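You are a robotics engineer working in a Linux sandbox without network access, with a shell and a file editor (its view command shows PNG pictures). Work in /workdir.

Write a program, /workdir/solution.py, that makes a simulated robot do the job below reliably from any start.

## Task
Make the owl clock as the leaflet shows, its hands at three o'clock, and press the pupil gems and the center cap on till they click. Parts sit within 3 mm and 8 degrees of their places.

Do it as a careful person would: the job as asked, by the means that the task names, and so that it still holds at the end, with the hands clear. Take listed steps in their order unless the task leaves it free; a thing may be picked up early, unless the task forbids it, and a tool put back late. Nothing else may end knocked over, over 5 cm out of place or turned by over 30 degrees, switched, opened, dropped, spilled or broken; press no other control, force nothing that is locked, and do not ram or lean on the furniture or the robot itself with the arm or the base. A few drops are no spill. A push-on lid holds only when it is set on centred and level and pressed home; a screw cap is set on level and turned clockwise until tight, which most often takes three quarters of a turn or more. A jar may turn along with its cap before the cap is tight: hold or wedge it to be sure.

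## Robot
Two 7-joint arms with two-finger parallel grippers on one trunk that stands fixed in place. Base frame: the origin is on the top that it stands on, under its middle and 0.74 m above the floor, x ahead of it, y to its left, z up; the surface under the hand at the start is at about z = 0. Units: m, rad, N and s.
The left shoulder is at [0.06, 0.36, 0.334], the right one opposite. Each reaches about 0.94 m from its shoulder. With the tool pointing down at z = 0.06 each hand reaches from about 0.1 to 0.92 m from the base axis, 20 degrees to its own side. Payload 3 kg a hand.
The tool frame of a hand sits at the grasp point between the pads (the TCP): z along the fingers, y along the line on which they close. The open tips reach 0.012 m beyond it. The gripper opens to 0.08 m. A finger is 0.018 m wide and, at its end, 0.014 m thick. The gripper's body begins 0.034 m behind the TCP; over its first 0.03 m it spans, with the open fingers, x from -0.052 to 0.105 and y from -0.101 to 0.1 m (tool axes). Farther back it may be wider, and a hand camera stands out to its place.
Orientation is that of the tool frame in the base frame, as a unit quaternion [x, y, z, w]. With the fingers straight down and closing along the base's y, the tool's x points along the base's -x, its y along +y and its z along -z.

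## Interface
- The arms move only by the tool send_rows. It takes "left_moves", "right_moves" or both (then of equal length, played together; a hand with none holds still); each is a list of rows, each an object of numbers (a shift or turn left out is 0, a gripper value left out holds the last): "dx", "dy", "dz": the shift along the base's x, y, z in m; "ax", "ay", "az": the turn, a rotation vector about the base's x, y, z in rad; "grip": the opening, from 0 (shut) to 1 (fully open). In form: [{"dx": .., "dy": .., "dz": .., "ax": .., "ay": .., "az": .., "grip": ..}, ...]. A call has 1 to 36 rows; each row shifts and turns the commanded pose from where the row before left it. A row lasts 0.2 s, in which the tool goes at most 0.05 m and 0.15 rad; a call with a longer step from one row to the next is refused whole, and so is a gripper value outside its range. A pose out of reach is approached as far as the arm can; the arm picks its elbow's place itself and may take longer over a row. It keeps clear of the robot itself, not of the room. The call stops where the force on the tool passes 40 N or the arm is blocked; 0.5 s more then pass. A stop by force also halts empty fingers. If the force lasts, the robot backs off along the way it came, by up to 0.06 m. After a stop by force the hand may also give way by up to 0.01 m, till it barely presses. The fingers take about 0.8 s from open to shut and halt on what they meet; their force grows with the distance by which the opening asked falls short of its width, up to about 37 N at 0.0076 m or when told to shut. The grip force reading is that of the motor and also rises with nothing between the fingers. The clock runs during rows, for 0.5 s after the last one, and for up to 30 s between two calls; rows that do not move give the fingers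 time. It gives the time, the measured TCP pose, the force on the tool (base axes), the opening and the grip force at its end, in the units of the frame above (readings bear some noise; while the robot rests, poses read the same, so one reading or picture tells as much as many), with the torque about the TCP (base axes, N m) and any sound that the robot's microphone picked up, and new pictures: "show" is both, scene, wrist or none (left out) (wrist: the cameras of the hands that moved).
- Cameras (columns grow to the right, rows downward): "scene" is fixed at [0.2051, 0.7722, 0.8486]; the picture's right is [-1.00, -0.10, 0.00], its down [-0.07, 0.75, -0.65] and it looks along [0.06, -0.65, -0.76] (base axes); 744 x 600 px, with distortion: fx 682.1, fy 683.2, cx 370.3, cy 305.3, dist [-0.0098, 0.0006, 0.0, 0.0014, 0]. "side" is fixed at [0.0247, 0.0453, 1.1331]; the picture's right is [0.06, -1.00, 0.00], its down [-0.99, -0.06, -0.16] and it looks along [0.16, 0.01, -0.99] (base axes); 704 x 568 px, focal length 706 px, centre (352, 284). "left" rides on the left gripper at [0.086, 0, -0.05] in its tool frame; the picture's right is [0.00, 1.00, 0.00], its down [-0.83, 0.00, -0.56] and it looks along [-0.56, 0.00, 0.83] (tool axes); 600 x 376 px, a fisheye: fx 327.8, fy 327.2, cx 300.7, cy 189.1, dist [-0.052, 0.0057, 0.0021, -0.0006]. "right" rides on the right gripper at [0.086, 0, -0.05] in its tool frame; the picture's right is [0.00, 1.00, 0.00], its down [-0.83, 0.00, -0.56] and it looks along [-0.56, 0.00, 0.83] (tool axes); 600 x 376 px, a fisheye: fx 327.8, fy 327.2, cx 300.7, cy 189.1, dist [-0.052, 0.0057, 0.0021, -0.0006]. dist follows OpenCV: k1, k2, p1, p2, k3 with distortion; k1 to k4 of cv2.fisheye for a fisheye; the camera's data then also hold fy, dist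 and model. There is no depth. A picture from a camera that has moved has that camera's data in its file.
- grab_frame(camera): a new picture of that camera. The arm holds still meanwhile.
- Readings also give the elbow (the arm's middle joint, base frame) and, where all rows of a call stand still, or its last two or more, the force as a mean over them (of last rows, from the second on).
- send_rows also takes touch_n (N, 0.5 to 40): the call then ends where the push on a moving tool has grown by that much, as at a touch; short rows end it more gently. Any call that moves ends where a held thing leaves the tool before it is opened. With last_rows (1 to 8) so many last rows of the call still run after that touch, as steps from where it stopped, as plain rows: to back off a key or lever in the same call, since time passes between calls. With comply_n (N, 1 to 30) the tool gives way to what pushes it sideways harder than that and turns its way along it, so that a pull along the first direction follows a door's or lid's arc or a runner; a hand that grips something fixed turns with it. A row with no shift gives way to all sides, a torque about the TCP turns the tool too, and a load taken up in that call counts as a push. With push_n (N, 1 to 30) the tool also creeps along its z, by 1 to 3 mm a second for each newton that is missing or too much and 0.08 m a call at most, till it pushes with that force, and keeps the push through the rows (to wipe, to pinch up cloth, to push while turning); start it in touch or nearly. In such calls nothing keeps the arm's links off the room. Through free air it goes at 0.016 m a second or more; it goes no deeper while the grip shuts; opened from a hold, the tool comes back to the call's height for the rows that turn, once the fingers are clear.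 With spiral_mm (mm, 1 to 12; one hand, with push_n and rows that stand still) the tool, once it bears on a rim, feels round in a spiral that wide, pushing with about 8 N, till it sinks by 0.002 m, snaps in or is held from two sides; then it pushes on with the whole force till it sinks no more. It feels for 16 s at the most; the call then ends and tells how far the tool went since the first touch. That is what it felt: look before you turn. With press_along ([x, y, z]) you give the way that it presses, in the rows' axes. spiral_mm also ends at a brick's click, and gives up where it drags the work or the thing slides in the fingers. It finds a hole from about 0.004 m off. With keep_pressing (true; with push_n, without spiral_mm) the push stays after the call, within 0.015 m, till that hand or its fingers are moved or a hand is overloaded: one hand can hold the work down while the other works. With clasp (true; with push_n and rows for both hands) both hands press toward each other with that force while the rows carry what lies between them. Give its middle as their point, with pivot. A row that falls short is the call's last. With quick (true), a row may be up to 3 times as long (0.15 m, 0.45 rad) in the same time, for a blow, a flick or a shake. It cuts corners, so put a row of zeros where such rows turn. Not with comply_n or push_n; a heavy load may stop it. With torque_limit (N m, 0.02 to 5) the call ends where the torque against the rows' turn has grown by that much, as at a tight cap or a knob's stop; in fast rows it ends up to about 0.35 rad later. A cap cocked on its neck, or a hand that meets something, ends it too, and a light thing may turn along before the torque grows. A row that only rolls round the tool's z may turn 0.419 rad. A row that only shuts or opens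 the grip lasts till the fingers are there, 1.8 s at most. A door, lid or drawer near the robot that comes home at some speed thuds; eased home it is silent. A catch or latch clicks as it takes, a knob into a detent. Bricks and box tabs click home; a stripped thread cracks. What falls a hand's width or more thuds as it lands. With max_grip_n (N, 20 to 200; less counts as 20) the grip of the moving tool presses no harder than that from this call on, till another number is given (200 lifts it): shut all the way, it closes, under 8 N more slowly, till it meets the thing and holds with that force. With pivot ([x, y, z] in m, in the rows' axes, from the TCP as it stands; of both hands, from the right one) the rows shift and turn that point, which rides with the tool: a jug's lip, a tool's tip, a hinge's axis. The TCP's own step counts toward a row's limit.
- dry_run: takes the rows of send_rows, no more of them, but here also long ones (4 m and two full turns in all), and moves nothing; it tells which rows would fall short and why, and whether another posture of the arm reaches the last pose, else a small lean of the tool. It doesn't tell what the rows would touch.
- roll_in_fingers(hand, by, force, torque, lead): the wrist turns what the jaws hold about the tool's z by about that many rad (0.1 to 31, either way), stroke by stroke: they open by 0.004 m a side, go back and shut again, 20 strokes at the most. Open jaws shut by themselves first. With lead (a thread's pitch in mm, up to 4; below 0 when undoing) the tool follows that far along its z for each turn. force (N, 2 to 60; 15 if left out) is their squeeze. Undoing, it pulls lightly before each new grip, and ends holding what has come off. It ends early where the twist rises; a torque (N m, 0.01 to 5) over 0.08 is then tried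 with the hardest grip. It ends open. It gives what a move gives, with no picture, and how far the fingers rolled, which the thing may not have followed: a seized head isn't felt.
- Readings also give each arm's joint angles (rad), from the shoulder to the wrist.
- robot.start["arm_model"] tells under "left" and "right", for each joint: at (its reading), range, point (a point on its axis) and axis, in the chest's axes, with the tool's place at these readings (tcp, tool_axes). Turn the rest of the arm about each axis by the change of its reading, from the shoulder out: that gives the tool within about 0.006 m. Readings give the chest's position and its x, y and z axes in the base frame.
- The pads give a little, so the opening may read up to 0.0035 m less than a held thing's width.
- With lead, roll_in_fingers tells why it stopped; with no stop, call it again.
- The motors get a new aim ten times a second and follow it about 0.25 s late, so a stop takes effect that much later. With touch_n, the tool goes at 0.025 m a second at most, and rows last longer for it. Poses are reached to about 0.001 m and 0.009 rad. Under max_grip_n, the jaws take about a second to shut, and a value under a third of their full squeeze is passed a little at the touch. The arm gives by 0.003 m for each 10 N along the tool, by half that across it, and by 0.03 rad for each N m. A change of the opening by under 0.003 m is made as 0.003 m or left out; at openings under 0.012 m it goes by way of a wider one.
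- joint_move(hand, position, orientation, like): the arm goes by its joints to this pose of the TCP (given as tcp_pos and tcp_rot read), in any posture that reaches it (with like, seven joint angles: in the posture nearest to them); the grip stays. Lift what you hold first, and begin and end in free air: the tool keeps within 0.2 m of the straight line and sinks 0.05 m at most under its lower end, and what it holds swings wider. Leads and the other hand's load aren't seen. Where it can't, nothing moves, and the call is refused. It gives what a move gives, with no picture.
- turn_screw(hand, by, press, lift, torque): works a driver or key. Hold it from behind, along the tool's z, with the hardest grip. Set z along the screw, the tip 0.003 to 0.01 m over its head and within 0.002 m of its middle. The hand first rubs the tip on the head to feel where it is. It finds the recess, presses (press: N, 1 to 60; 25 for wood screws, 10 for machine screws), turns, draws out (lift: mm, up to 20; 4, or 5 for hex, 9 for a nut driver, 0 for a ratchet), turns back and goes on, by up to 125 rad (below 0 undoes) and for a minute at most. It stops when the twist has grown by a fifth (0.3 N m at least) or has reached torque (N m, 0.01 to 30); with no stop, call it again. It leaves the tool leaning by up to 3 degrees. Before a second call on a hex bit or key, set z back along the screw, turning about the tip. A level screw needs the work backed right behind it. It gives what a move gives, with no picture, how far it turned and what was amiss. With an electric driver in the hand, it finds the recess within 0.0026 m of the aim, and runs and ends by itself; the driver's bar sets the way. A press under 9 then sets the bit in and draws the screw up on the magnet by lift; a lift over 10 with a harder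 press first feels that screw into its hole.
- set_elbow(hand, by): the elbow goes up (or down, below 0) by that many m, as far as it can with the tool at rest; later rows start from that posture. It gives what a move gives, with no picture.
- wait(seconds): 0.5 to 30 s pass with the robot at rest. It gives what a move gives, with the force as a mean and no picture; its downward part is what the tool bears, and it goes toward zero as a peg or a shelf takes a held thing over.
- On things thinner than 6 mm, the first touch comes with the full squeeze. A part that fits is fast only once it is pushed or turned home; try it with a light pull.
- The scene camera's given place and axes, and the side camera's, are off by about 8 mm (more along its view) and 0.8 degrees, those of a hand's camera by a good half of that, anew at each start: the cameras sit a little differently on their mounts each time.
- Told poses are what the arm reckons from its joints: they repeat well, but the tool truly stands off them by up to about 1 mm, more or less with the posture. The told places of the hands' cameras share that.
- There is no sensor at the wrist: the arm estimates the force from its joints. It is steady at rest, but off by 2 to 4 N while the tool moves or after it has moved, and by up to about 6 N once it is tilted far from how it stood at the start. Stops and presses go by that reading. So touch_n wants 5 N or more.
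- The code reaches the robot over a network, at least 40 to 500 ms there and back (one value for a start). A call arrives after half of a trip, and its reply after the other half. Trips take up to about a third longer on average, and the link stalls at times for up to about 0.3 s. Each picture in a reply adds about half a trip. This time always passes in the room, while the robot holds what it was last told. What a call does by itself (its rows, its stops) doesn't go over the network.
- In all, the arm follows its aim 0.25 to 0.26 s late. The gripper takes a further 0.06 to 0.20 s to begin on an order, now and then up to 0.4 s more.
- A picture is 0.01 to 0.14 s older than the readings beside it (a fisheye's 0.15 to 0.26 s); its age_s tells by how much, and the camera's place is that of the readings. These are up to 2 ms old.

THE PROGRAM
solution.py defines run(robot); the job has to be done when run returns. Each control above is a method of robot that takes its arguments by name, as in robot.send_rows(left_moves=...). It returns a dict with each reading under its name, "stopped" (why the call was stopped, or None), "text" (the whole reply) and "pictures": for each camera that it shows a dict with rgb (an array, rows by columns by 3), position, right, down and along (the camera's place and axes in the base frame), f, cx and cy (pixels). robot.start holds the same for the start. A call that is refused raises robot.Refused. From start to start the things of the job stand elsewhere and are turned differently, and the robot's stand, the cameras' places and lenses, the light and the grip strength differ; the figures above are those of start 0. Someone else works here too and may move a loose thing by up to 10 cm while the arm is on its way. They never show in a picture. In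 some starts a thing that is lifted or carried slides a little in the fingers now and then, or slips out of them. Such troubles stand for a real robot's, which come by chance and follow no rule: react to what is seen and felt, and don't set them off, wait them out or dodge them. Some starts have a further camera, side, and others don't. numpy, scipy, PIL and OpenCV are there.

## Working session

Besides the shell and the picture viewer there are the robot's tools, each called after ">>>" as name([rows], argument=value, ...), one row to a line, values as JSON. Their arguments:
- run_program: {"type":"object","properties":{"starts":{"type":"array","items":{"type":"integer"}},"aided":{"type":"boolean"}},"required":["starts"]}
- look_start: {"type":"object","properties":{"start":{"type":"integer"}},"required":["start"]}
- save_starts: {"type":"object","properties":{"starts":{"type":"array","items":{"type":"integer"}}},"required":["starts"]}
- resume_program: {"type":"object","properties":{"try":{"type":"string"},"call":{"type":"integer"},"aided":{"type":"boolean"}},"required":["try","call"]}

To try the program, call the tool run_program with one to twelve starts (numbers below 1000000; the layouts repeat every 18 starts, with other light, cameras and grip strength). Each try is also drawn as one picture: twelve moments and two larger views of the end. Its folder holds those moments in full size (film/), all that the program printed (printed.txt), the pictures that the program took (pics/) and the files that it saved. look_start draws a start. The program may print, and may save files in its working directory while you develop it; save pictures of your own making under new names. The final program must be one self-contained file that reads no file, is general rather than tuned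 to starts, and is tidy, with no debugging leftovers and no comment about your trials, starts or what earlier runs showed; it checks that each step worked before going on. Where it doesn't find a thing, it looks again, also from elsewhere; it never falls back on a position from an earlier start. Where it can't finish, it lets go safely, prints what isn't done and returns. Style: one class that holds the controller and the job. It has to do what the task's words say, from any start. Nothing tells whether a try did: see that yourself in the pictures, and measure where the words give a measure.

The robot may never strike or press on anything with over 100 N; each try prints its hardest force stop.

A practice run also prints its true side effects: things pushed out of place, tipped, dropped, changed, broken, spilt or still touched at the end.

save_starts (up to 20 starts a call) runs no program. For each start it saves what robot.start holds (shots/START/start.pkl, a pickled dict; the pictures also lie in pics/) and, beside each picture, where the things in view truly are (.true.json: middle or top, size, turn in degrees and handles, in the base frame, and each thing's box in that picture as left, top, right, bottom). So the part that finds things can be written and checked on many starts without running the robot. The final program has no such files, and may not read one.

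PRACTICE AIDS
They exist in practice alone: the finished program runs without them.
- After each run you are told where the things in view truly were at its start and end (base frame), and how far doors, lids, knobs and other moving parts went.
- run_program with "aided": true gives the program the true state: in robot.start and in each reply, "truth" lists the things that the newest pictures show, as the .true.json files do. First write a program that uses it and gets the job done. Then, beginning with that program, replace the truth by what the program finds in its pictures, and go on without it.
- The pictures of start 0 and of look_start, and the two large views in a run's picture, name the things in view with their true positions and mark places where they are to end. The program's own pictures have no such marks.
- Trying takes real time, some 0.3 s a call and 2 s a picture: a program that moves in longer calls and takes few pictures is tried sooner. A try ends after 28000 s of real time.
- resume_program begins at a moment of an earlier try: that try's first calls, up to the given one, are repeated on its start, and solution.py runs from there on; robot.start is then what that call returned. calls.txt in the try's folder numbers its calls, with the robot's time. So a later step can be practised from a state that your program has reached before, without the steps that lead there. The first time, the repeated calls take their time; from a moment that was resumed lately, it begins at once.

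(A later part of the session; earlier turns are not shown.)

```bash
cd /workdir && wc -l src/* && cat src/10_head.py src/30_class.py src/75_find.py
```

```text
   66 src/10_head.py
   26 src/30_class.py
   38 src/40_geom.py
  112 src/45_shape.py
  140 src/50_arm.py
  111 src/60_move.py
  170 src/70_see.py
  211 src/75_find.py
  148 src/80_plan.py
  144 src/82_look.py
  270 src/85_job.py
    4 src/99_run.py
 1440 total
"""Builds the owl clock of the leaflet, part by part, with two arms and their hand cameras."""
from collections import namedtuple
from types import SimpleNamespace as Record

import cv2
import numpy as np
from scipy.optimize import least_squares
from scipy.sparse.csgraph import shortest_path
from scipy.spatial.transform import Rotation

MM = 0.001
UP = np.array([0.0, 0.0, 1.0])
HANDS = ("left", "right")

# The robot: tool axes with the fingers down, and the hand camera in the tool frame.
DOWN = np.diag([-1.0, 1.0, -1.0])
LENS = np.array([0.086, 0.0, -0.05])
GAZE = np.array([-0.562, 0.0, 0.827])
MOUNT_SLACK = np.array([3 * MM, 3 * MM, 6 * MM, 0.01, 0.01, 0.01])
FULL_OPENING = 0.08
TIP, PAD = 12.3 * MM, 8.5 * MM
TIP_GAP, JAW_GAP, SQUEEZE, WALL = 2 * MM, 5 * MM, 1.2 * MM, 9 * MM
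PUSH_FORCE, PRESS_FORCE = 12, 20
TRAVEL_HEIGHT = 0.115
AWKWARD, CRAMPED = 7, 100
HEADINGS, PITCHES = np.arange(16) * np.pi / 8, (-0.35, -0.15, 0, 0.15, 0.3, 0.5, 0.7, 0.9)

# The room: where the leaflet, the front wall and its shelf begin, and how far the right wall and the parts
# may be from the board's middle.
LEAFLET_FOOT = 0.495
ROOM_DEPTH = 0.68
SHELF_FRONT, SHELF_BOTTOM = 0.37, 0.66
WALL_DISTANCE, TABLE_REACH = 0.71, 0.55
LEAFLET_WIDTH, LEAFLET_SLOPE = 0.42, 1.37
BOARD_TOP, DIAL_TOP = 0.009, 0.034
OWL_HOME = np.array([-0.034, 0.0, 0.0])
BOARD_COLOUR = np.array([1.088, 1.02, 0.9], np.float32)

# How far a thing's pose may be off, along and about x, y and z: if it lies flat, if it may lie any way,
# if it is on its pegs, and (in the tool's axes) if it has slid between the fingers.
FLAT = np.array([5 * MM, 5 * MM, 0.7 * MM, 0.003, 0.003, 0.2])
ANY_WAY = np.array([5 * MM, 5 * MM, 5 * MM, 0.2, 0.2, 0.2])
PEGGED = np.array([0.4 * MM, 0.4 * MM, 3 * MM, 0.02, 0.02, 0.15])
SLIDE = np.array([3 * MM, 0.2 * MM, 3 * MM, 0.01, 0.1, 0.01])

# Colours, in a plane of log RGB that leaves out brightness: hue and its spread in degrees, least and full strength,
# and the difference between the channels below which a dark pixel counts less.
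CHROMA = np.array([[0.816, 0.0], [-0.408, 0.707], [-0.408, -0.707]], np.float32)
COLOURS = {"purple": (-75, 22, 0.1, 0.28, 20), "pink": (-26, 17, 0.06, 0.2, 30), "orange": (33, 9, 0.5, 0.75, 20),
           "yellow": (53, 9, 0.35, 0.65, 20), "teal": (179, 18, 0.12, 0.32, 20), "red": (-2, 10, 0.22, 0.45, 20),
           "blue": (-145, 18, 0.1, 0.32, 12), "gold": (40, 18, 0.3, 0.9, 20)}

# The leaflet's steps, in order: the part, its place on the owl in mm (from the dial's middle, x toward the head,
# y to the left, z up), its turn in degrees, the top of its pegs, and whether it is pressed till it clicks.
PLATE = -0.4
Step = namedtuple("Step", "name place turn peg click", defaults=(0, 8.3, False))
STEPS = (
    Step("wing", (13.9, 75.45, PLATE), -2), Step("wing", (13.9, -75.45, PLATE), 2),
    Step("foot", (-73.2, 30, PLATE)), Step("foot", (-73.2, -30, PLATE)),
    Step("beak", (72.5, 0, PLATE)),
    Step("yellow eye", (109.1, 34, PLATE), peg=17.3), Step("teal eye", (109.1, -34, PLATE), peg=17.3),
    Step("gem", (109.1, 34, PLATE + 9), peg=17.3, click=True), Step("gem", (109.1, -34, PLATE + 9), peg=17.3, click=True),
    Step("hour hand", (0, 0, 0.8), -90, 28), Step("minute hand", (0, 0, 9.8), 0, 28),
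    Step("cap", (0, 0, 18.8), peg=28, click=True),
)
POINTERS = ("hour hand", "minute hand")


class OwlClock:
    """Moves the arms, reads the pictures and does the job."""

    def __init__(self, robot):
        self.robot = robot
        self.state = robot.start
        self.random = np.random.default_rng(0)
        self.arms = {hand: self.arm_model(hand) for hand in HANDS}
        self.aim = {hand: self.tool(hand) for hand in HANDS}
        self.mount = {hand: np.zeros(6) for hand in HANDS}
        self.active = None
        self.owl = None
        self.berth = None
        self.leaflet = (-1.0, 1.0)
        self.wall = -0.53
        self.gains = {hand: np.ones(3, np.float32) for hand in HANDS}
        self.body = self.owl_shape()
        self.kinds = self.part_shapes()
        self.board = None
        self.parts = []
        self.held = None
        self.clicked = False
        self.failures = []
        self.doubted = []

    # ------------------------------------------------------------------ finding things

    def spread_over(self, pictures, look, points):
        """The pictures' mean cue at a grid of points; where none shows a point, the mean of all."""
        total, count = np.zeros((2, *points.shape[:2]), np.float32)
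        for picture in pictures:
            pixels = self.project(picture, points)
            shown = self.sample(1 - self.blind(picture), pixels)
            total += shown * self.cue(picture, look, self.sample(picture.rgb, pixels))
            count += shown
        return np.where(count > 0, total / np.maximum(count, 1), total.sum() / max(count.sum(), 1))

    def spot(self, model, level, pictures, headings):
        """Where a large flat thing is, roughly, by matching its plan with the pictures."""
        cell, corner = 3 * MM, np.array([-0.05, -0.6])
        grid = np.dstack([*(np.mgrid[:250, :430] * cell + corner[:, None, None]), np.full((250, 430), level)])
        seen, best = self.spread_over(pictures, model[0][0], grid), []
        for heading in headings:
            pose = self.pose(axes=self.turn(z=heading))
            extent = self.placed(pose, np.vstack(model[0][1]))[:, :2]
            low, shape = extent.min(0) - 0.015, (np.ptp(extent, axis=0) / cell + 10).astype(int)
            plan = sum(sign * self.plan_view(solids, pose, cell, low, shape).astype(np.float32)
                       for sign, (_, solids) in zip((1, -1), model))
            _, match, _, at = cv2.minMaxLoc(cv2.matchTemplate(seen, plan, cv2.TM_CCOEFF_NORMED))
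            best.append((match, self.moved(pose, [*(corner + cell * np.array(at[::-1]) - low), level])))
        return max(best, key=lambda option: option[0])[1]

    def whereabouts(self, part, picture):
        return picture.tool @ part.hold if part is self.held else part.pose

    @staticmethod
    def alike(look, other):
        """Whether two colours are near enough in hue to be taken for one another."""
        return look in COLOURS and other in COLOURS and np.cos(np.radians(COLOURS[look][0] - COLOURS[other][0])) > 0.3

    def cover(self, picture, height, but=None):
        """The pixels in which things that stand higher than `height` may hide something."""
        mask = np.zeros_like(picture.rim)
        for part in self.parts:
            pose = self.whereabouts(part, picture)
            if part is not but and pose[2, 3] + 8 * MM > height:
                mask |= self.shadow(picture, part.kind.solids, pose, 3)
        if DIAL_TOP - 5 * MM > height:
            mask |= self.shadow(picture, self.body[0][1], self.owl, 3)
        return mask

    def fit_owl(self, pictures, pose, reaches=(10, 5, 3, 2)):
        """Measures the owl's pose anew; false if the pictures don't show it there."""
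        cover = [self.cover(picture, DIAL_TOP) for picture in pictures]
        fit = self.fit(self.body, self.laid(pose, DIAL_TOP), pictures, FLAT * [1, 1, 2, 1, 1, 1], reaches, cover)
        if fit.support > 0.55 and fit.points > 80:
            self.owl = fit.pose
            for part in self.parts:
                part.pose = self.owl @ self.seat(part.step) if part.step else part.pose
        return self.owl is fit.pose

    def fit_part(self, part, pose, pictures, slack, reaches=(10, 5, 3, 2), axes=np.eye(3)):
        cover = [self.cover(picture, pose[2, 3] + 4 * MM, part) for picture in pictures]
        slack = slack * ([1, 1, 1, 0.3, 0.3, 0.01] if part.kind.round and self.lean(pose) < 0.5 else 1)
        return self.fit(part.kind.model, pose, pictures, slack, reaches, cover, axes)

    def spot_owl(self, picture):
        pose = self.spot(self.body, DIAL_TOP, [picture], np.radians(np.arange(-180, 180, 10)))
        return self.fit_owl([picture], pose, (14, 8, 5, 3, 2))

    def spot_board(self, pictures):
        """Measures the board and the leaflet's ends, and takes the board's colour to balance the cameras."""
        slab = [self.solid(self.box(-160, 160, -330, 330), 0)]
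        model = [("pale", slab)]
        pose = self.spot(model, BOARD_TOP, pictures, [0.0])
        cover = [self.cover(picture, 0) for picture in pictures]
        self.board = Record(solids=slab, pose=self.fit(model, pose, pictures, FLAT * [1, 1, 0.1, 1, 1, 0.1], cover=cover).pose)
        self.wall, self.berth = self.board.pose[1, 3] - WALL_DISTANCE, self.placed(self.board.pose, OWL_HOME)
        y, z = np.meshgrid(np.arange(-0.7, 0.8, 0.005), [0.02, 0.035, 0.05, 0.065])
        pale = self.spread_over(pictures, "pale", np.dstack([LEAFLET_FOOT + 0.008 + z / LEAFLET_SLOPE, y, z])).mean(0)
        run = np.convolve(pale - pale.mean(), np.ones(round(LEAFLET_WIDTH / 0.005)), "same")
        middle = y[0, np.where(np.abs(y[0] - self.board.pose[1, 3]) < 0.15, run, -np.inf).argmax()]
        self.leaflet = middle + np.array([-1, 1]) * (LEAFLET_WIDTH / 2 + 0.01)

    def balance(self, picture):
        """Sets a camera's colour gains so that the board round the owl has its usual colour."""
        pixels = self.project(picture, self.placed(self.board.pose, self.solid(self.circle(125, count=200), 0)))[None]
        shown = self.sample(1 - (self.blind(picture) | self.cover(picture, 0)), pixels) > 0
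        if shown.sum() > 20:
            white = np.median(self.sample(picture.rgb, pixels)[shown], 0) / BOARD_COLOUR
            self.gains[picture.hand] = white.mean() / white

    def blobs(self, picture, kind, but=None):
        """Patches of a kind's colour and about its size that no other known thing accounts for."""
        cue, known = self.cue(picture, kind.look, picture.rgb), self.blind(picture)
        levels = np.where(self.shadow(picture, self.body[0][1], self.owl, 3), DIAL_TOP, BOARD_TOP)
        light = self.shadow(picture, self.body[1][1], self.owl)
        for part in self.parts:
            if part.step and not part.kind.small and part.name not in POINTERS:
                top = self.shadow(picture, [solid[solid[:, 2] > 0] for solid in part.kind.solids], part.pose)
                levels[top > 0], light = DIAL_TOP + WALL, light | top
                known |= top & (self.cue(picture, part.kind.look, picture.rgb) > 0.3) if kind.look == "dark" else 0
            if part is not but and (self.alike(kind.look, part.kind.look) or kind.look == "dark" and part.kind.small):
                known |= self.shadow(picture, part.kind.solids, self.whereabouts(part, picture), 3)
        if kind.look == "dark":
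            cue -= cv2.morphologyEx(cue, cv2.MORPH_OPEN, np.ones((75, 75))) + 0.6
            known |= self.cover(picture, -1, but) > cv2.erode(light, np.ones((5, 5)))
        if kind.look in ("dark", "gold", "orange", "yellow"):
            known |= self.shadow(picture, self.body[-1][1], self.owl, 3)
        count, labels, stats, middles = cv2.connectedComponentsWithStats((cue > 0.5).astype(np.uint8) & ~known)
        lens, found = self.camera(picture)[:3, 3], []
        for label, ray in zip(range(1, count), self.rays(picture, middles[1:])):
            reach = (lens[2] - levels[tuple(middles[label, ::-1].astype(int))] - 4 * MM) / max(-ray[2], 1e-3)
            place, size = lens + reach * ray, stats[label, 4] * (reach / picture.focal[0]) ** 2 / kind.area
            on_table = -0.1 < place[0] < LEAFLET_FOOT + 0.01 and abs(place[1] - self.board.pose[1, 3]) < TABLE_REACH
            if 0.35 < size < 2.2 and reach < 0.7 and on_table:
                mask = labels == label
                if kind.look != "dark" or self.cue(picture, "coloured", np.median(picture.rgb[mask], 0)) < 0.5:
                    found.append(Record(picture=picture, mask=mask.astype(np.uint8), lens=lens, ray=ray, place=place))
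        return found

    def level(self, place):
        """The height of what lies under a place: a part on the owl, the owl, the board or the table."""
        local = self.placed(np.linalg.inv(self.board.pose), place)
        on_board = (np.abs(local[:2]) < self.board.solids[0].max(0)[:2]).all()
        return max((top for top in (DIAL_TOP, DIAL_TOP + WALL) if place[2] > top), default=BOARD_TOP * on_board)

    def ranked(self, kind, blobs, middle, leans):
        """A part's attitudes with these leans and any heading, those first whose outlines suit the blobs best."""
        ranks = []
        for lean in leans:
            turns = Rotation.from_euler("z", np.radians(np.arange(0, 360, 12))[:, None]).as_matrix() @ self.turn(*lean)
            misfit = np.zeros(len(turns))
            for blob in blobs:
                pixels = self.project(blob.picture, middle + (kind.cloud - kind.middle) @ turns.transpose(0, 2, 1)).astype(np.float32)
                outline = max(cv2.findContours(blob.mask, cv2.RETR_EXTERNAL, cv2.CHAIN_APPROX_NONE)[0], key=len)[:, 0]
                outline = outline[::len(outline) // 40 + 1].astype(np.float32)
                misfit += self.sample(cv2.distanceTransform(1 - blob.mask, cv2.DIST_L2, 3), pixels).mean(1)
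                misfit += np.sqrt(((pixels[:, :, None] - outline) ** 2).sum(3).min(1)).mean(1)
            ranks += zip(misfit, turns)
        return [turn for _, turn in sorted(ranks, key=lambda rank: rank[0])]

    def recognise(self, kind, blobs, but=None):
        """The pose that best explains these blobs of one part: lying flat and face up, unless it clearly lies otherwise."""
        across = [np.eye(3) - np.outer(blob.ray, blob.ray) for blob in blobs] + [0.01 * np.outer(UP, UP)]
        middle = np.linalg.solve(sum(across), sum(a @ blob.place for a, blob in zip(across, blobs + blobs[:1])))
        pictures = [blob.picture for blob in blobs]
        cover = [self.cover(picture, middle[2] - 2 * MM, but) for picture in pictures]

        def fits(leans, tries, level=None):
            tried = []
            for turn in self.ranked(kind, blobs, middle, leans):
                if len(tried) < tries and all((turn * other).sum(0)[2 * kind.round:].min() < 0.85 for other in tried):
                    tried.append(turn)
                    pose = self.pose(middle - turn @ kind.middle, turn)
                    if level is not None:
                        pose[2, 3] = level - (kind.skin @ turn[2]).min()
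                    fit = self.fit(kind.model, pose, pictures, ANY_WAY if level is None else FLAT, (8, 5, 3, 2), cover)
                    fit.pose[2, 3] -= min(self.placed(fit.pose, kind.skin)[:, 2].min() + MM, 0)
                    fit.flat = self.lean(fit.pose) < 0.04
                    doubt = (level is None) * (0.12 if kind.round else 0.05) + 0.01 * self.lean(fit.pose)
                    fit.merit = (fit.support - doubt - 0.4) * len(fit.misses)
                    yield fit

        found = [*fits([(0, 0)], 3, self.level(middle)), *fits([(np.pi, 0)] * kind.sided, 1, self.level(middle))]
        if len(blobs) > 1 and max(fit.support for fit in found) < 0.93:
            found += fits([(np.pi / 2, 0)] * kind.round, 8, self.level(middle))
            found += fits([(0, 0)] + [lean * way for lean, count in ((0.4, 4), (0.9, 4), (1.57, 16), (2.3, 4))[:3 + kind.sided]
                                      for way in self.circle(1, count=1 if kind.round else count)], 6)
        best = max(found, key=lambda fit: fit.merit)
        whole = sum(len(self.edges(picture, kind.model, best.pose, 2, 0 * picture.rim)[0]) for picture in pictures)
        best.support = min(best.support, best.points / (0.6 * whole + 1))
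        if best.flat:
            best.pose = self.laid(best.pose, best.pose[2, 3])
        elif kind.round:
            best.pose[:3, :3] = self.turn(z=np.arctan2(*best.pose[1::-1, 2])) @ self.turn(y=self.lean(best.pose))
        return best

    def shows(self, picture, part):
        """How much of a part's colour is where it is believed to be, or nan if that place isn't well in view."""
        clear = self.shadow(picture, part.kind.model[0][1], part.pose)
        whole = clear.sum()
        clear &= ~(self.blind(picture) | self.cover(picture, part.pose[2, 3] + 4 * MM, part))
        if clear.sum() < max(0.7 * whole, 150):
            return np.nan
        cue = self.cue(picture, part.kind.look, picture.rgb[clear > 0])
        if part.kind.look == "dark":
            around = self.shadow(picture, part.kind.solids, part.pose, 12) > clear
            cue -= np.percentile(self.cue(picture, "dark", picture.rgb[around]), 20) + 0.4
        return (cue > 0.4).mean()

    def notice(self, picture, least=0.4):
        """Forgets loose parts that have left their place, and takes in missing ones that the picture shows."""
        for part in [part for part in self.parts if not part.step and part is not self.held]:
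            if self.shows(picture, part) < 0.15:
                self.forget(part)
        for name, kind in self.kinds.items():
            if self.missing(name):
                fits = [self.recognise(kind, [blob]) for blob in self.blobs(picture, kind)[:6]]
                for fit in sorted(fits, key=lambda fit: -fit.support)[:self.missing(name)]:
                    if fit.support > least + 0.15 * self.doubts(fit.pose):
                        self.parts.append(Record(name=name, kind=kind, pose=fit.pose, flat=True, step=None))

    def doubts(self, pose):
        """How often a part was looked for in vain at about this place."""
        return sum(np.linalg.norm(place - pose[:3, 3]) < 0.02 for place in self.doubted)

    def missing(self, name):
        return sum(step.name == name for step in STEPS) - sum(part.name == name for part in self.parts)

    def loose(self, name):
        return [part for part in self.parts if part.name == name and not part.step]

    def forget(self, part):
        self.parts = [other for other in self.parts if other is not part]
```

```bash
cd /workdir && cat src/80_plan.py src/82_look.py
```

```text
    # ------------------------------------------------------------------ choosing a grasp

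    def seat(self, step):
        """Where a step's part belongs, in the owl's frame."""
        return self.pose(np.array(step.place) * MM, self.turn(z=np.radians(step.turn)))

    @staticmethod
    def stances(heading, pitch, roll=0.0):
        """Tool poses at the origin, fingers down, turned by these angles; a pitch above 0 lifts the camera."""
        angles = np.column_stack(np.broadcast_arrays(heading, roll, pitch))
        poses = np.tile(np.eye(4), (len(angles), 1, 1))
        poses[:, :3, :3] = Rotation.from_euler("ZXY", angles).as_matrix() @ DOWN
        return poses

    def terrain(self, middle, but=None, cell=MM, half=0.18):
        """A map of the heights round a place, with all that is known but one part."""
        corner, shape = middle[:2] - half, (round(2 * half / cell),) * 2
        x, y = np.mgrid[:shape[0], :shape[1]] * cell + corner[:, None, None]
        heights = np.where((y > self.leaflet[0]) & (y < self.leaflet[1]), np.maximum(x - LEAFLET_FOOT, 0) * LEAFLET_SLOPE, 0)
        things = [(self.board.solids, self.board.pose)] + [(solids, self.owl) for _, solids in (self.body[0], *self.body[-2:])]
        for solids, pose in things + [(part.kind.solids, part.pose) for part in self.parts if part is not but]:
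            for solid in solids:
                heights = np.maximum(heights, self.plan_view([solid], pose, cell, corner, shape) * self.placed(pose, solid)[:, 2].max())
        return Record(corner=corner, cell=cell, heights=heights.astype(np.float32))

    def headroom(self, terrain, poses, points, margin):
        """For each pose, the least height of these points over all that lies within a margin of them."""
        size = 2 * round(margin / terrain.cell) + 1
        heights = cv2.dilate(terrain.heights, cv2.getStructuringElement(cv2.MORPH_ELLIPSE, (size, size)))
        points = points @ poses[:, :3, :3].transpose(0, 2, 1) + poses[:, None, :3, 3]
        cells = np.clip(np.round((points[..., :2] - terrain.corner) / terrain.cell).astype(int), 0, len(heights) - 1)
        return (points[..., 2] - heights[cells[..., 0], cells[..., 1]]).min(1)

    def gripper_room(self, terrain, poses, widths):
        """How far the gripper could sink from each pose, with its fingers round a part of that width."""
        across = [-9, -4.5, 0, 4.5, 9]
        finger = np.vstack([self.lattice(across, [-3, 1, 5, 9, 12], [TIP / MM]), self.lattice(across, [-3, 8, 18], [-10]),
                            self.lattice([-11, 0, 11], [0, 14, 27], [-32])]) * MM
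        fingers = finger + (np.reshape(widths, (-1, 1, 1)) / 2 + JAW_GAP) * np.array([0, 1, 0])
        body = np.vstack([self.lattice(np.linspace(-32, 32, 5), np.linspace(-101, 101, 14), [-34]),
                          self.lattice([-52], [-40, -20, 0, 20, 40], [-55]), self.lattice([72, 88, 105], [-20, 0, 20], [-36])]) * MM
        return np.minimum(self.headroom(terrain, poses, np.concatenate([fingers, fingers * [1, -1, 1]], 1), 2 * MM),
                          self.headroom(terrain, poses, body, 7 * MM) - 4 * MM)

    def grasps(self, part):
        """Ways to hold a part where it lies, cheapest first; an exact one holds it truly enough to set it on its seat."""
        kind = part.kind
        walls = self.placed(part.pose, np.concatenate([kind.walls, kind.walls[:, ::-1]]))
        levellings, lifts = [0] if part.flat else [0, 0.35, 0.7], [0, 2 * MM]
        grip, pitch, slide, levelling, lift = self.lattice(range(len(walls)), PITCHES, np.array([0, 4, -4, 7, -7]) * MM, levellings, lifts).T
        walls = walls[grip.astype(int)]
        span = walls[:, 1, 0] - walls[:, 0, 0]
        widths = np.linalg.norm(span, axis=1)
        slant, heading = np.arcsin(np.clip(span[:, 2] / widths, -1, 1)), np.arctan2(-span[:, 0], span[:, 1])
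        poses = self.stances(heading, pitch, slant * (1 - levelling))
        corner = np.c_[np.sign(pitch) * -PAD * np.minimum(np.abs(pitch) / 0.8, 1) + slide, 0 * pitch, np.full(len(grip), TIP)]
        depth = np.maximum(WALL / 2 - TIP_GAP - PAD * np.abs(np.sin(pitch)) * (1 - np.abs(pitch)), 0.6 * WALL * np.sin(self.lean(part.pose)))
        poses[:, :3, 3] = walls.mean((1, 2)) - UP * depth[:, None] - np.einsum("nij,nj->ni", poses[:, :3, :3], corner)
        poses[:, 2, 3] += np.maximum(0.8 * TIP_GAP - self.gripper_room(self.terrain(part.pose[:3, 3], part), poses, widths), 0) + lift

        def local(points):
            return (points - poses[:, None, :3, 3]) @ poses[:, :3, :3]

        pad = local(walls.reshape(len(grip), -1, 3))
        held = ((np.abs(pad[..., 0]) < PAD) & (pad[..., 2] < TIP - MM)).reshape(len(grip), 2, -1).mean(2).min(1)
        skin = np.abs(local(self.placed(part.pose, kind.skin)) - [0, 0, TIP - 0.03])
        fouled = ((skin[..., 0] < PAD + 1.2 * MM) & (skin[..., 2] < 0.0305) & (skin[..., 1] > widths[:, None] / 2 + 3.5 * MM)).any(1)
        true = grip % len(kind.walls) < kind.true_grips
        costs = 1.5 * np.abs(pitch) + 150 * np.abs(slide) + 5 * np.maximum(0.7 - held, 0) + np.abs(slant) * (1 + 4 * levelling) + 200 * lift + ~true
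        costs[fouled | (held < 0.35) | (np.abs(slant) > 0.7)] = np.inf
        variants = len(levellings) * len(lifts)
        best = costs.reshape(-1, variants).argmin(1) + np.arange(0, len(grip), variants)
        best = best[np.argsort(costs[best])][:np.isfinite(costs[best]).sum()]
        exact = true & (np.abs(pitch) < 0.36) & (np.abs(slide) < 5 * MM) & part.flat
        return [Record(pose=poses[k], width=widths[k], cost=costs[k], true=true[k], exact=exact[k],
                       hold=np.linalg.inv(poses[k]) @ self.moved(part.pose, (0, 0, 0), -slant[k] * levelling[k] * self.turn(z=heading[k])[:, 0]))
                for k in best]

    def ways(self, hand, options):
        """The options (each with a tool pose and a cost) that an arm can come straight down to, easiest first."""
        if not options:
            return []
        poses = np.array([option.pose for option in options])
        low, strain = self.postures(hand, poses)
        poses[:, 2, 3] = np.maximum(poses[:, 2, 3] + 0.06, TRAVEL_HEIGHT)
        high, arrived = self.solve(hand, poses, low, 15)
        strain = np.where(arrived, np.maximum(strain, self.strain(hand, high)), np.inf)
        ways = [Record(**vars(option), hand=hand, above=high[k], total=option.cost + strain[k] + self.setbacks(hand, option.pose))
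                for k, option in enumerate(options) if strain[k] < CRAMPED]
        return sorted(ways, key=lambda way: way.total)

    def seatings(self, part, grasp, step):
        """Tool poses that set a part, held so, on its seat."""
        seat = self.owl @ self.seat(step)
        poses = np.array([seat @ self.pose(axes=self.turn(z=turn)) @ np.linalg.inv(grasp.hold) for turn in (HEADINGS if part.kind.round else [0])])
        room = self.gripper_room(self.terrain(seat[:3, 3], part), poses, grasp.width)
        return [Record(pose=pose, cost=0.1 * (1 + pose[0, 0])) for pose in poses[room > 0.2 * TIP_GAP]]

    def clearings(self, part):
        """A few roomy places on the board, in easy reach, where the part can be laid down, with their maps."""
        terrain = self.terrain(self.board.pose[:3, 3], part, 4 * MM, 0.36)
        room = cv2.distanceTransform((np.abs(terrain.heights - self.board.pose[2, 3]) < MM).astype(np.uint8), cv2.DIST_L2, 5) * 4 * MM
        x, y = np.mgrid[:len(room), :len(room)] * 4 * MM + terrain.corner[:, None, None]
        reach = np.linalg.norm(part.kind.skin, axis=1).max()
        worth, places = np.minimum(room, reach + 0.035) - 0.15 * np.abs(x - 0.33) - 0.04 * np.abs(y), []
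        for _ in range(2):
            at = np.unravel_index(worth.argmax(), worth.shape)
            places.append(np.array([x[at], y[at], self.board.pose[2, 3]]))
            worth[np.hypot(x - x[at], y - y[at]) < 0.08] = -1
        return [(place, self.terrain(place, part)) for place in places]

    def layings(self, part, grasp, step, clearings):
        """Tool poses that lay a part, held so, on the board: face up if it can be, and turned much as on the owl."""
        heading, pitch = self.lattice(HEADINGS, PITCHES).T
        poses = self.stances(heading, pitch)
        lying = poses @ grasp.hold
        lean = np.arccos(np.clip(lying[:, 2, 2], -1, 1))
        askew = np.abs(np.angle(np.exp(1j * (np.arctan2(lying[:, 1, 0], lying[:, 0, 0]) - self.heading(self.owl @ self.seat(step))))))
        costs = 3 * lean + 5 * (lean > 0.9) + 0.3 * np.abs(pitch) + 0.2 * askew * (not part.kind.round) + 0.1 * (1 + poses[:, 0, 0])
        lowest = (part.kind.skin @ lying[:, 2, :3].T).min(0) + lying[:, 2, 3]
        options = []
        for place, terrain in clearings:
            poses[:, :3, 3] = place - np.c_[lying[:, :2, 3], lowest]
            drop = -np.minimum(self.gripper_room(terrain, poses, grasp.width) - 0.3 * TIP_GAP,
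                               self.headroom(terrain, poses @ grasp.hold, part.kind.skin, 8 * MM))
            options += [Record(pose=self.moved(poses[k], UP * drop[k]), cost=costs[k] + 200 * drop[k]) for k in np.flatnonzero(drop < 7 * MM)]
        return sorted(options, key=lambda option: option.cost)[:16]

    def plan(self, part, step, detour):
        """The easiest grasp that takes the part to its seat or, at the cost `detour`, to a better place on the board."""
        grasps, clearings, best, least = self.grasps(part), self.clearings(part), None, np.inf
        for batch in (grasps[first:first + 24] for first in range(0, len(grasps), 24)):
            picks = [way for hand in HANDS if batch[0].cost < least for way in self.ways(hand, batch)]
            for pick in sorted(picks, key=lambda pick: pick.total + 0.3 * (pick.hand != self.active))[:8]:
                for final in (True, False)[not pick.exact:]:
                    cost = pick.total + 0.3 * (pick.hand != self.active) + detour * (not final)
                    if cost + 0.15 < least:
                        options = self.seatings(part, pick, step) if final else self.layings(part, pick, step, clearings)
                        cost += min((way.total for way in self.ways(pick.hand, options)), default=np.inf)
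                        if cost < least:
                            best, least = Record(**vars(pick), final=final), cost
        return best

    def setbacks(self, hand, pose):
        """An added cost for poses like those that this arm failed to reach."""
        return 3 * sum(arm == hand and np.linalg.norm(self.offset(failed, pose) * [1, 1, 1, 0.15, 0.15, 0.15]) < 0.04
                       for arm, failed in self.failures)

    # ------------------------------------------------------------------ looking

    def look(self, place, distance, hands=HANDS, unlike=(), slant=0.4):
        """A picture of a place, from a side and with a turn of the hand unlike those of earlier pictures; or None."""
        heading, pitch, far = self.lattice(HEADINGS, [-0.1, 0.15, 0.4, 0.7], [distance, distance + 0.06]).T
        poses = self.stances(heading, pitch)
        gaze = poses[:, :3, :3] @ GAZE
        poses[:, :3, 3] = place - gaze * far[:, None] - poses[:, :3, :3] @ LENS
        poses[:, 2, 3] = np.maximum(poses[:, 2, 3], TRAVEL_HEIGHT)
        costs = 2 * np.abs(np.arccos(-gaze[:, 2]) - slant) + 8 * (far - distance)
        for earlier in unlike:
            costs += 8 * np.maximum(0.5 - np.arccos(np.clip(gaze @ earlier.told[:3, 2], -1, 1)), 0)
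            costs += 0.5 * np.maximum(poses[:, :3, 1] @ earlier.tool[:3, 1], 0)
        ways = []
        for hand in [self.active] if self.held else hands:
            angles, strain = self.postures(hand, poses)
            effort = 0.1 * np.abs(angles - self.joints(hand)).max(1) if hand == self.active else 0.6
            ways += [Record(total=total, hand=hand, above=angles[k], pose=poses[k])
                     for k, total in enumerate(costs + strain + effort) if np.isfinite(total)]
        for _ in ways[:6]:
            way = min(ways, key=lambda way: way.total + self.setbacks(way.hand, way.pose))
            if self.reach(way):
                return self.snap(way.hand)
        return None

    def find_owl(self, hands=HANDS):
        """Looks for the owl from several places; the picture that shows it, or None."""
        pictures = []
        for y in (0.05 if self.owl is None else self.owl[1, 3], 0.2, -0.1, 0.35, -0.25):
            picture = self.look(np.array([0.32, y, 0.0]), 0.4, hands, pictures[-1:], 0.15)
            if picture is not None:
                pictures.append(picture)
                if self.spot_owl(picture):
                    return picture
        return None

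    def calibrate(self, hand):
        """Measures how a camera sits on its hand, from four sides of the owl."""
        for _ in range(4):
            pictures, apparent = [], []
            for distance, slant in ((0.2, 0.3), (0.16, 0.55), (0.16, 0.55), (0.17, 0.4)):
                picture = self.look(self.placed(self.owl, [0.02, 0, 0]), distance, [hand], pictures, slant)
                if picture is not None and self.spot_owl(picture):
                    pictures.append(picture)
                    apparent.append(self.owl[:3, 3])
            if len(pictures) > 2:
                fit = self.fit(self.body, self.laid(self.owl, DIAL_TOP), pictures, FLAT, (8, 8, 5, 3, 2, 2), apparent=np.array(apparent))
                if min(fit.shares) > 0.6:
                    self.owl = fit.pose
                    return True
            self.mount[hand] = np.zeros(6)
            self.find_owl([hand])
        return False

    def survey(self):
        """Finds the owl and the board, calibrates both cameras and takes stock of the parts."""
        first = self.find_owl(["left"])
        if first is None:
            return False
        self.spot_board([first])
        for hand, side in zip(HANDS, (1, -1)):
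            if not self.calibrate(hand):
                return False
            places = self.board.pose[:3, 3] + np.array([[-0.05, 0, 0], [0, 0.22 * side, 0]])
            pictures = list(filter(None, [self.look(place, 0.36, [hand], slant=0.15) for place in places]))
            if hand == "left":
                self.spot_board(pictures)
            for picture in pictures:
                self.balance(picture)
                self.notice(picture)
        return True

    def search(self, name, near):
        """Looks for a missing part near a place and all over the table, then again with the owl slid away from there."""
        places = [near] + [self.board.pose[:3, 3] + [x, y, 0] for x in (0.02, -0.19) for y in (0, 0.25, -0.25)]
        seen = [[] for _ in places]
        for again, least in enumerate((0.25, 0.05)):
            if again:
                way = near - self.owl[:3, 3]
                self.make_room((self.owl[None, :3, 3] + 0.07 * way / max(np.linalg.norm(way), 0.07)) * [1, 1, 0])
            for place, pictures in zip(places, seen):
                picture = self.look(place * [1, 1, 0], 0.28, unlike=pictures, slant=0.2)
                if picture is not None:
                    pictures.append(picture)
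                    self.keep_track(picture, least)
                    if self.loose(name):
                        return

    def keep_track(self, picture, least=0.4):
        """Brings the owl and the loose parts up to date with a picture."""
        in_view = self.sample(1 - self.blind(picture), self.project(picture, self.owl[None, None, :3, 3])).any()
        if in_view and not self.fit_owl([picture], self.owl):
            self.spot_owl(picture)
        self.notice(picture, least)

    def inspect(self, part):
        """Measures how a part lies from two close views; forgets it if it isn't there."""
        blobs, pictures, least = [], [], max(0.7 - 0.1 * self.doubts(part.pose), 0.5)
        place = np.minimum(self.placed(part.pose, part.kind.middle), [1, 1, DIAL_TOP])
        for turn in range(5):
            picture = self.look(place, 0.18, [pictures[0].hand] if len(pictures) == 1 else HANDS, pictures)
            pictures += filter(None, [picture])
            near = [blob for blob in self.blobs(picture, part.kind, part) if np.linalg.norm(blob.place - place) < 0.13] if picture else []
            if near:
                blobs.append(min(near, key=lambda blob: np.linalg.norm(blob.place - place)))
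                place = blobs[-1].place
                fit = self.recognise(part.kind, blobs[-2:], part)
                if len(blobs) > 1 and fit.support > least:
                    part.pose, part.flat = fit.pose, fit.flat
                    self.keep_track(picture)
                    return True
            elif turn > len(blobs):
                break
        self.doubted.append(part.pose[:3, 3])
        self.forget(part)
        return False

    def blade_turn(self, part, seat, picture):
        """How far from its seat's direction the picture shows a clock hand's blade; 0 if it shows none."""
        blade = self.solid(self.lattice(np.linspace(15, 27, 7), [-2, 0, 2]), 1.6)
        turns = np.radians(np.arange(-180, 180, 3))
        points = np.array([self.placed(self.moved(seat, 0, UP * turn), blade) for turn in turns])
        cue = self.cue(picture, part.kind.look, self.sample(picture.rgb, self.project(picture, points))).mean(1)
        return turns[(cue - 0.001 * np.abs(turns)).argmax()] * (cue.max() > 0.6)

    def seated(self, part, step, picture):
        """Whether the picture shows the part down on its seat; notes how far it is turned there."""
        if picture is None or not self.fit_owl([picture], self.owl):
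            return False
        seat = self.owl @ self.seat(step)
        turn = self.blade_turn(part, seat, picture) if step.name in POINTERS else 0
        fit = self.fit_part(part, self.moved(seat, 0, UP * turn), [picture], PEGGED, (6, 3, 2))
        off = self.offset(self.moved(seat, 0, UP * turn), fit.pose)
        part.askew = turn + off[5]
        borne_out = fit.points > 15 and fit.support > (0.3 if step.click else 0.6)
        return borne_out and np.linalg.norm(off[:3]) < 2.5 * MM and np.linalg.norm(off[3:5]) < 0.09

    def confirm(self, part, step):
        """Checks a part that was just put on, if need be from another side too, and counts it as fitted if it is home."""
        first = self.snap(self.active)
        if self.seated(part, step, first) or self.seated(part, step, self.look(part.pose[:3, 3], 0.18, unlike=[first], slant=0.6)):
            part.step, part.pose = step, self.owl @ self.seat(step)
        return part.step is step
```

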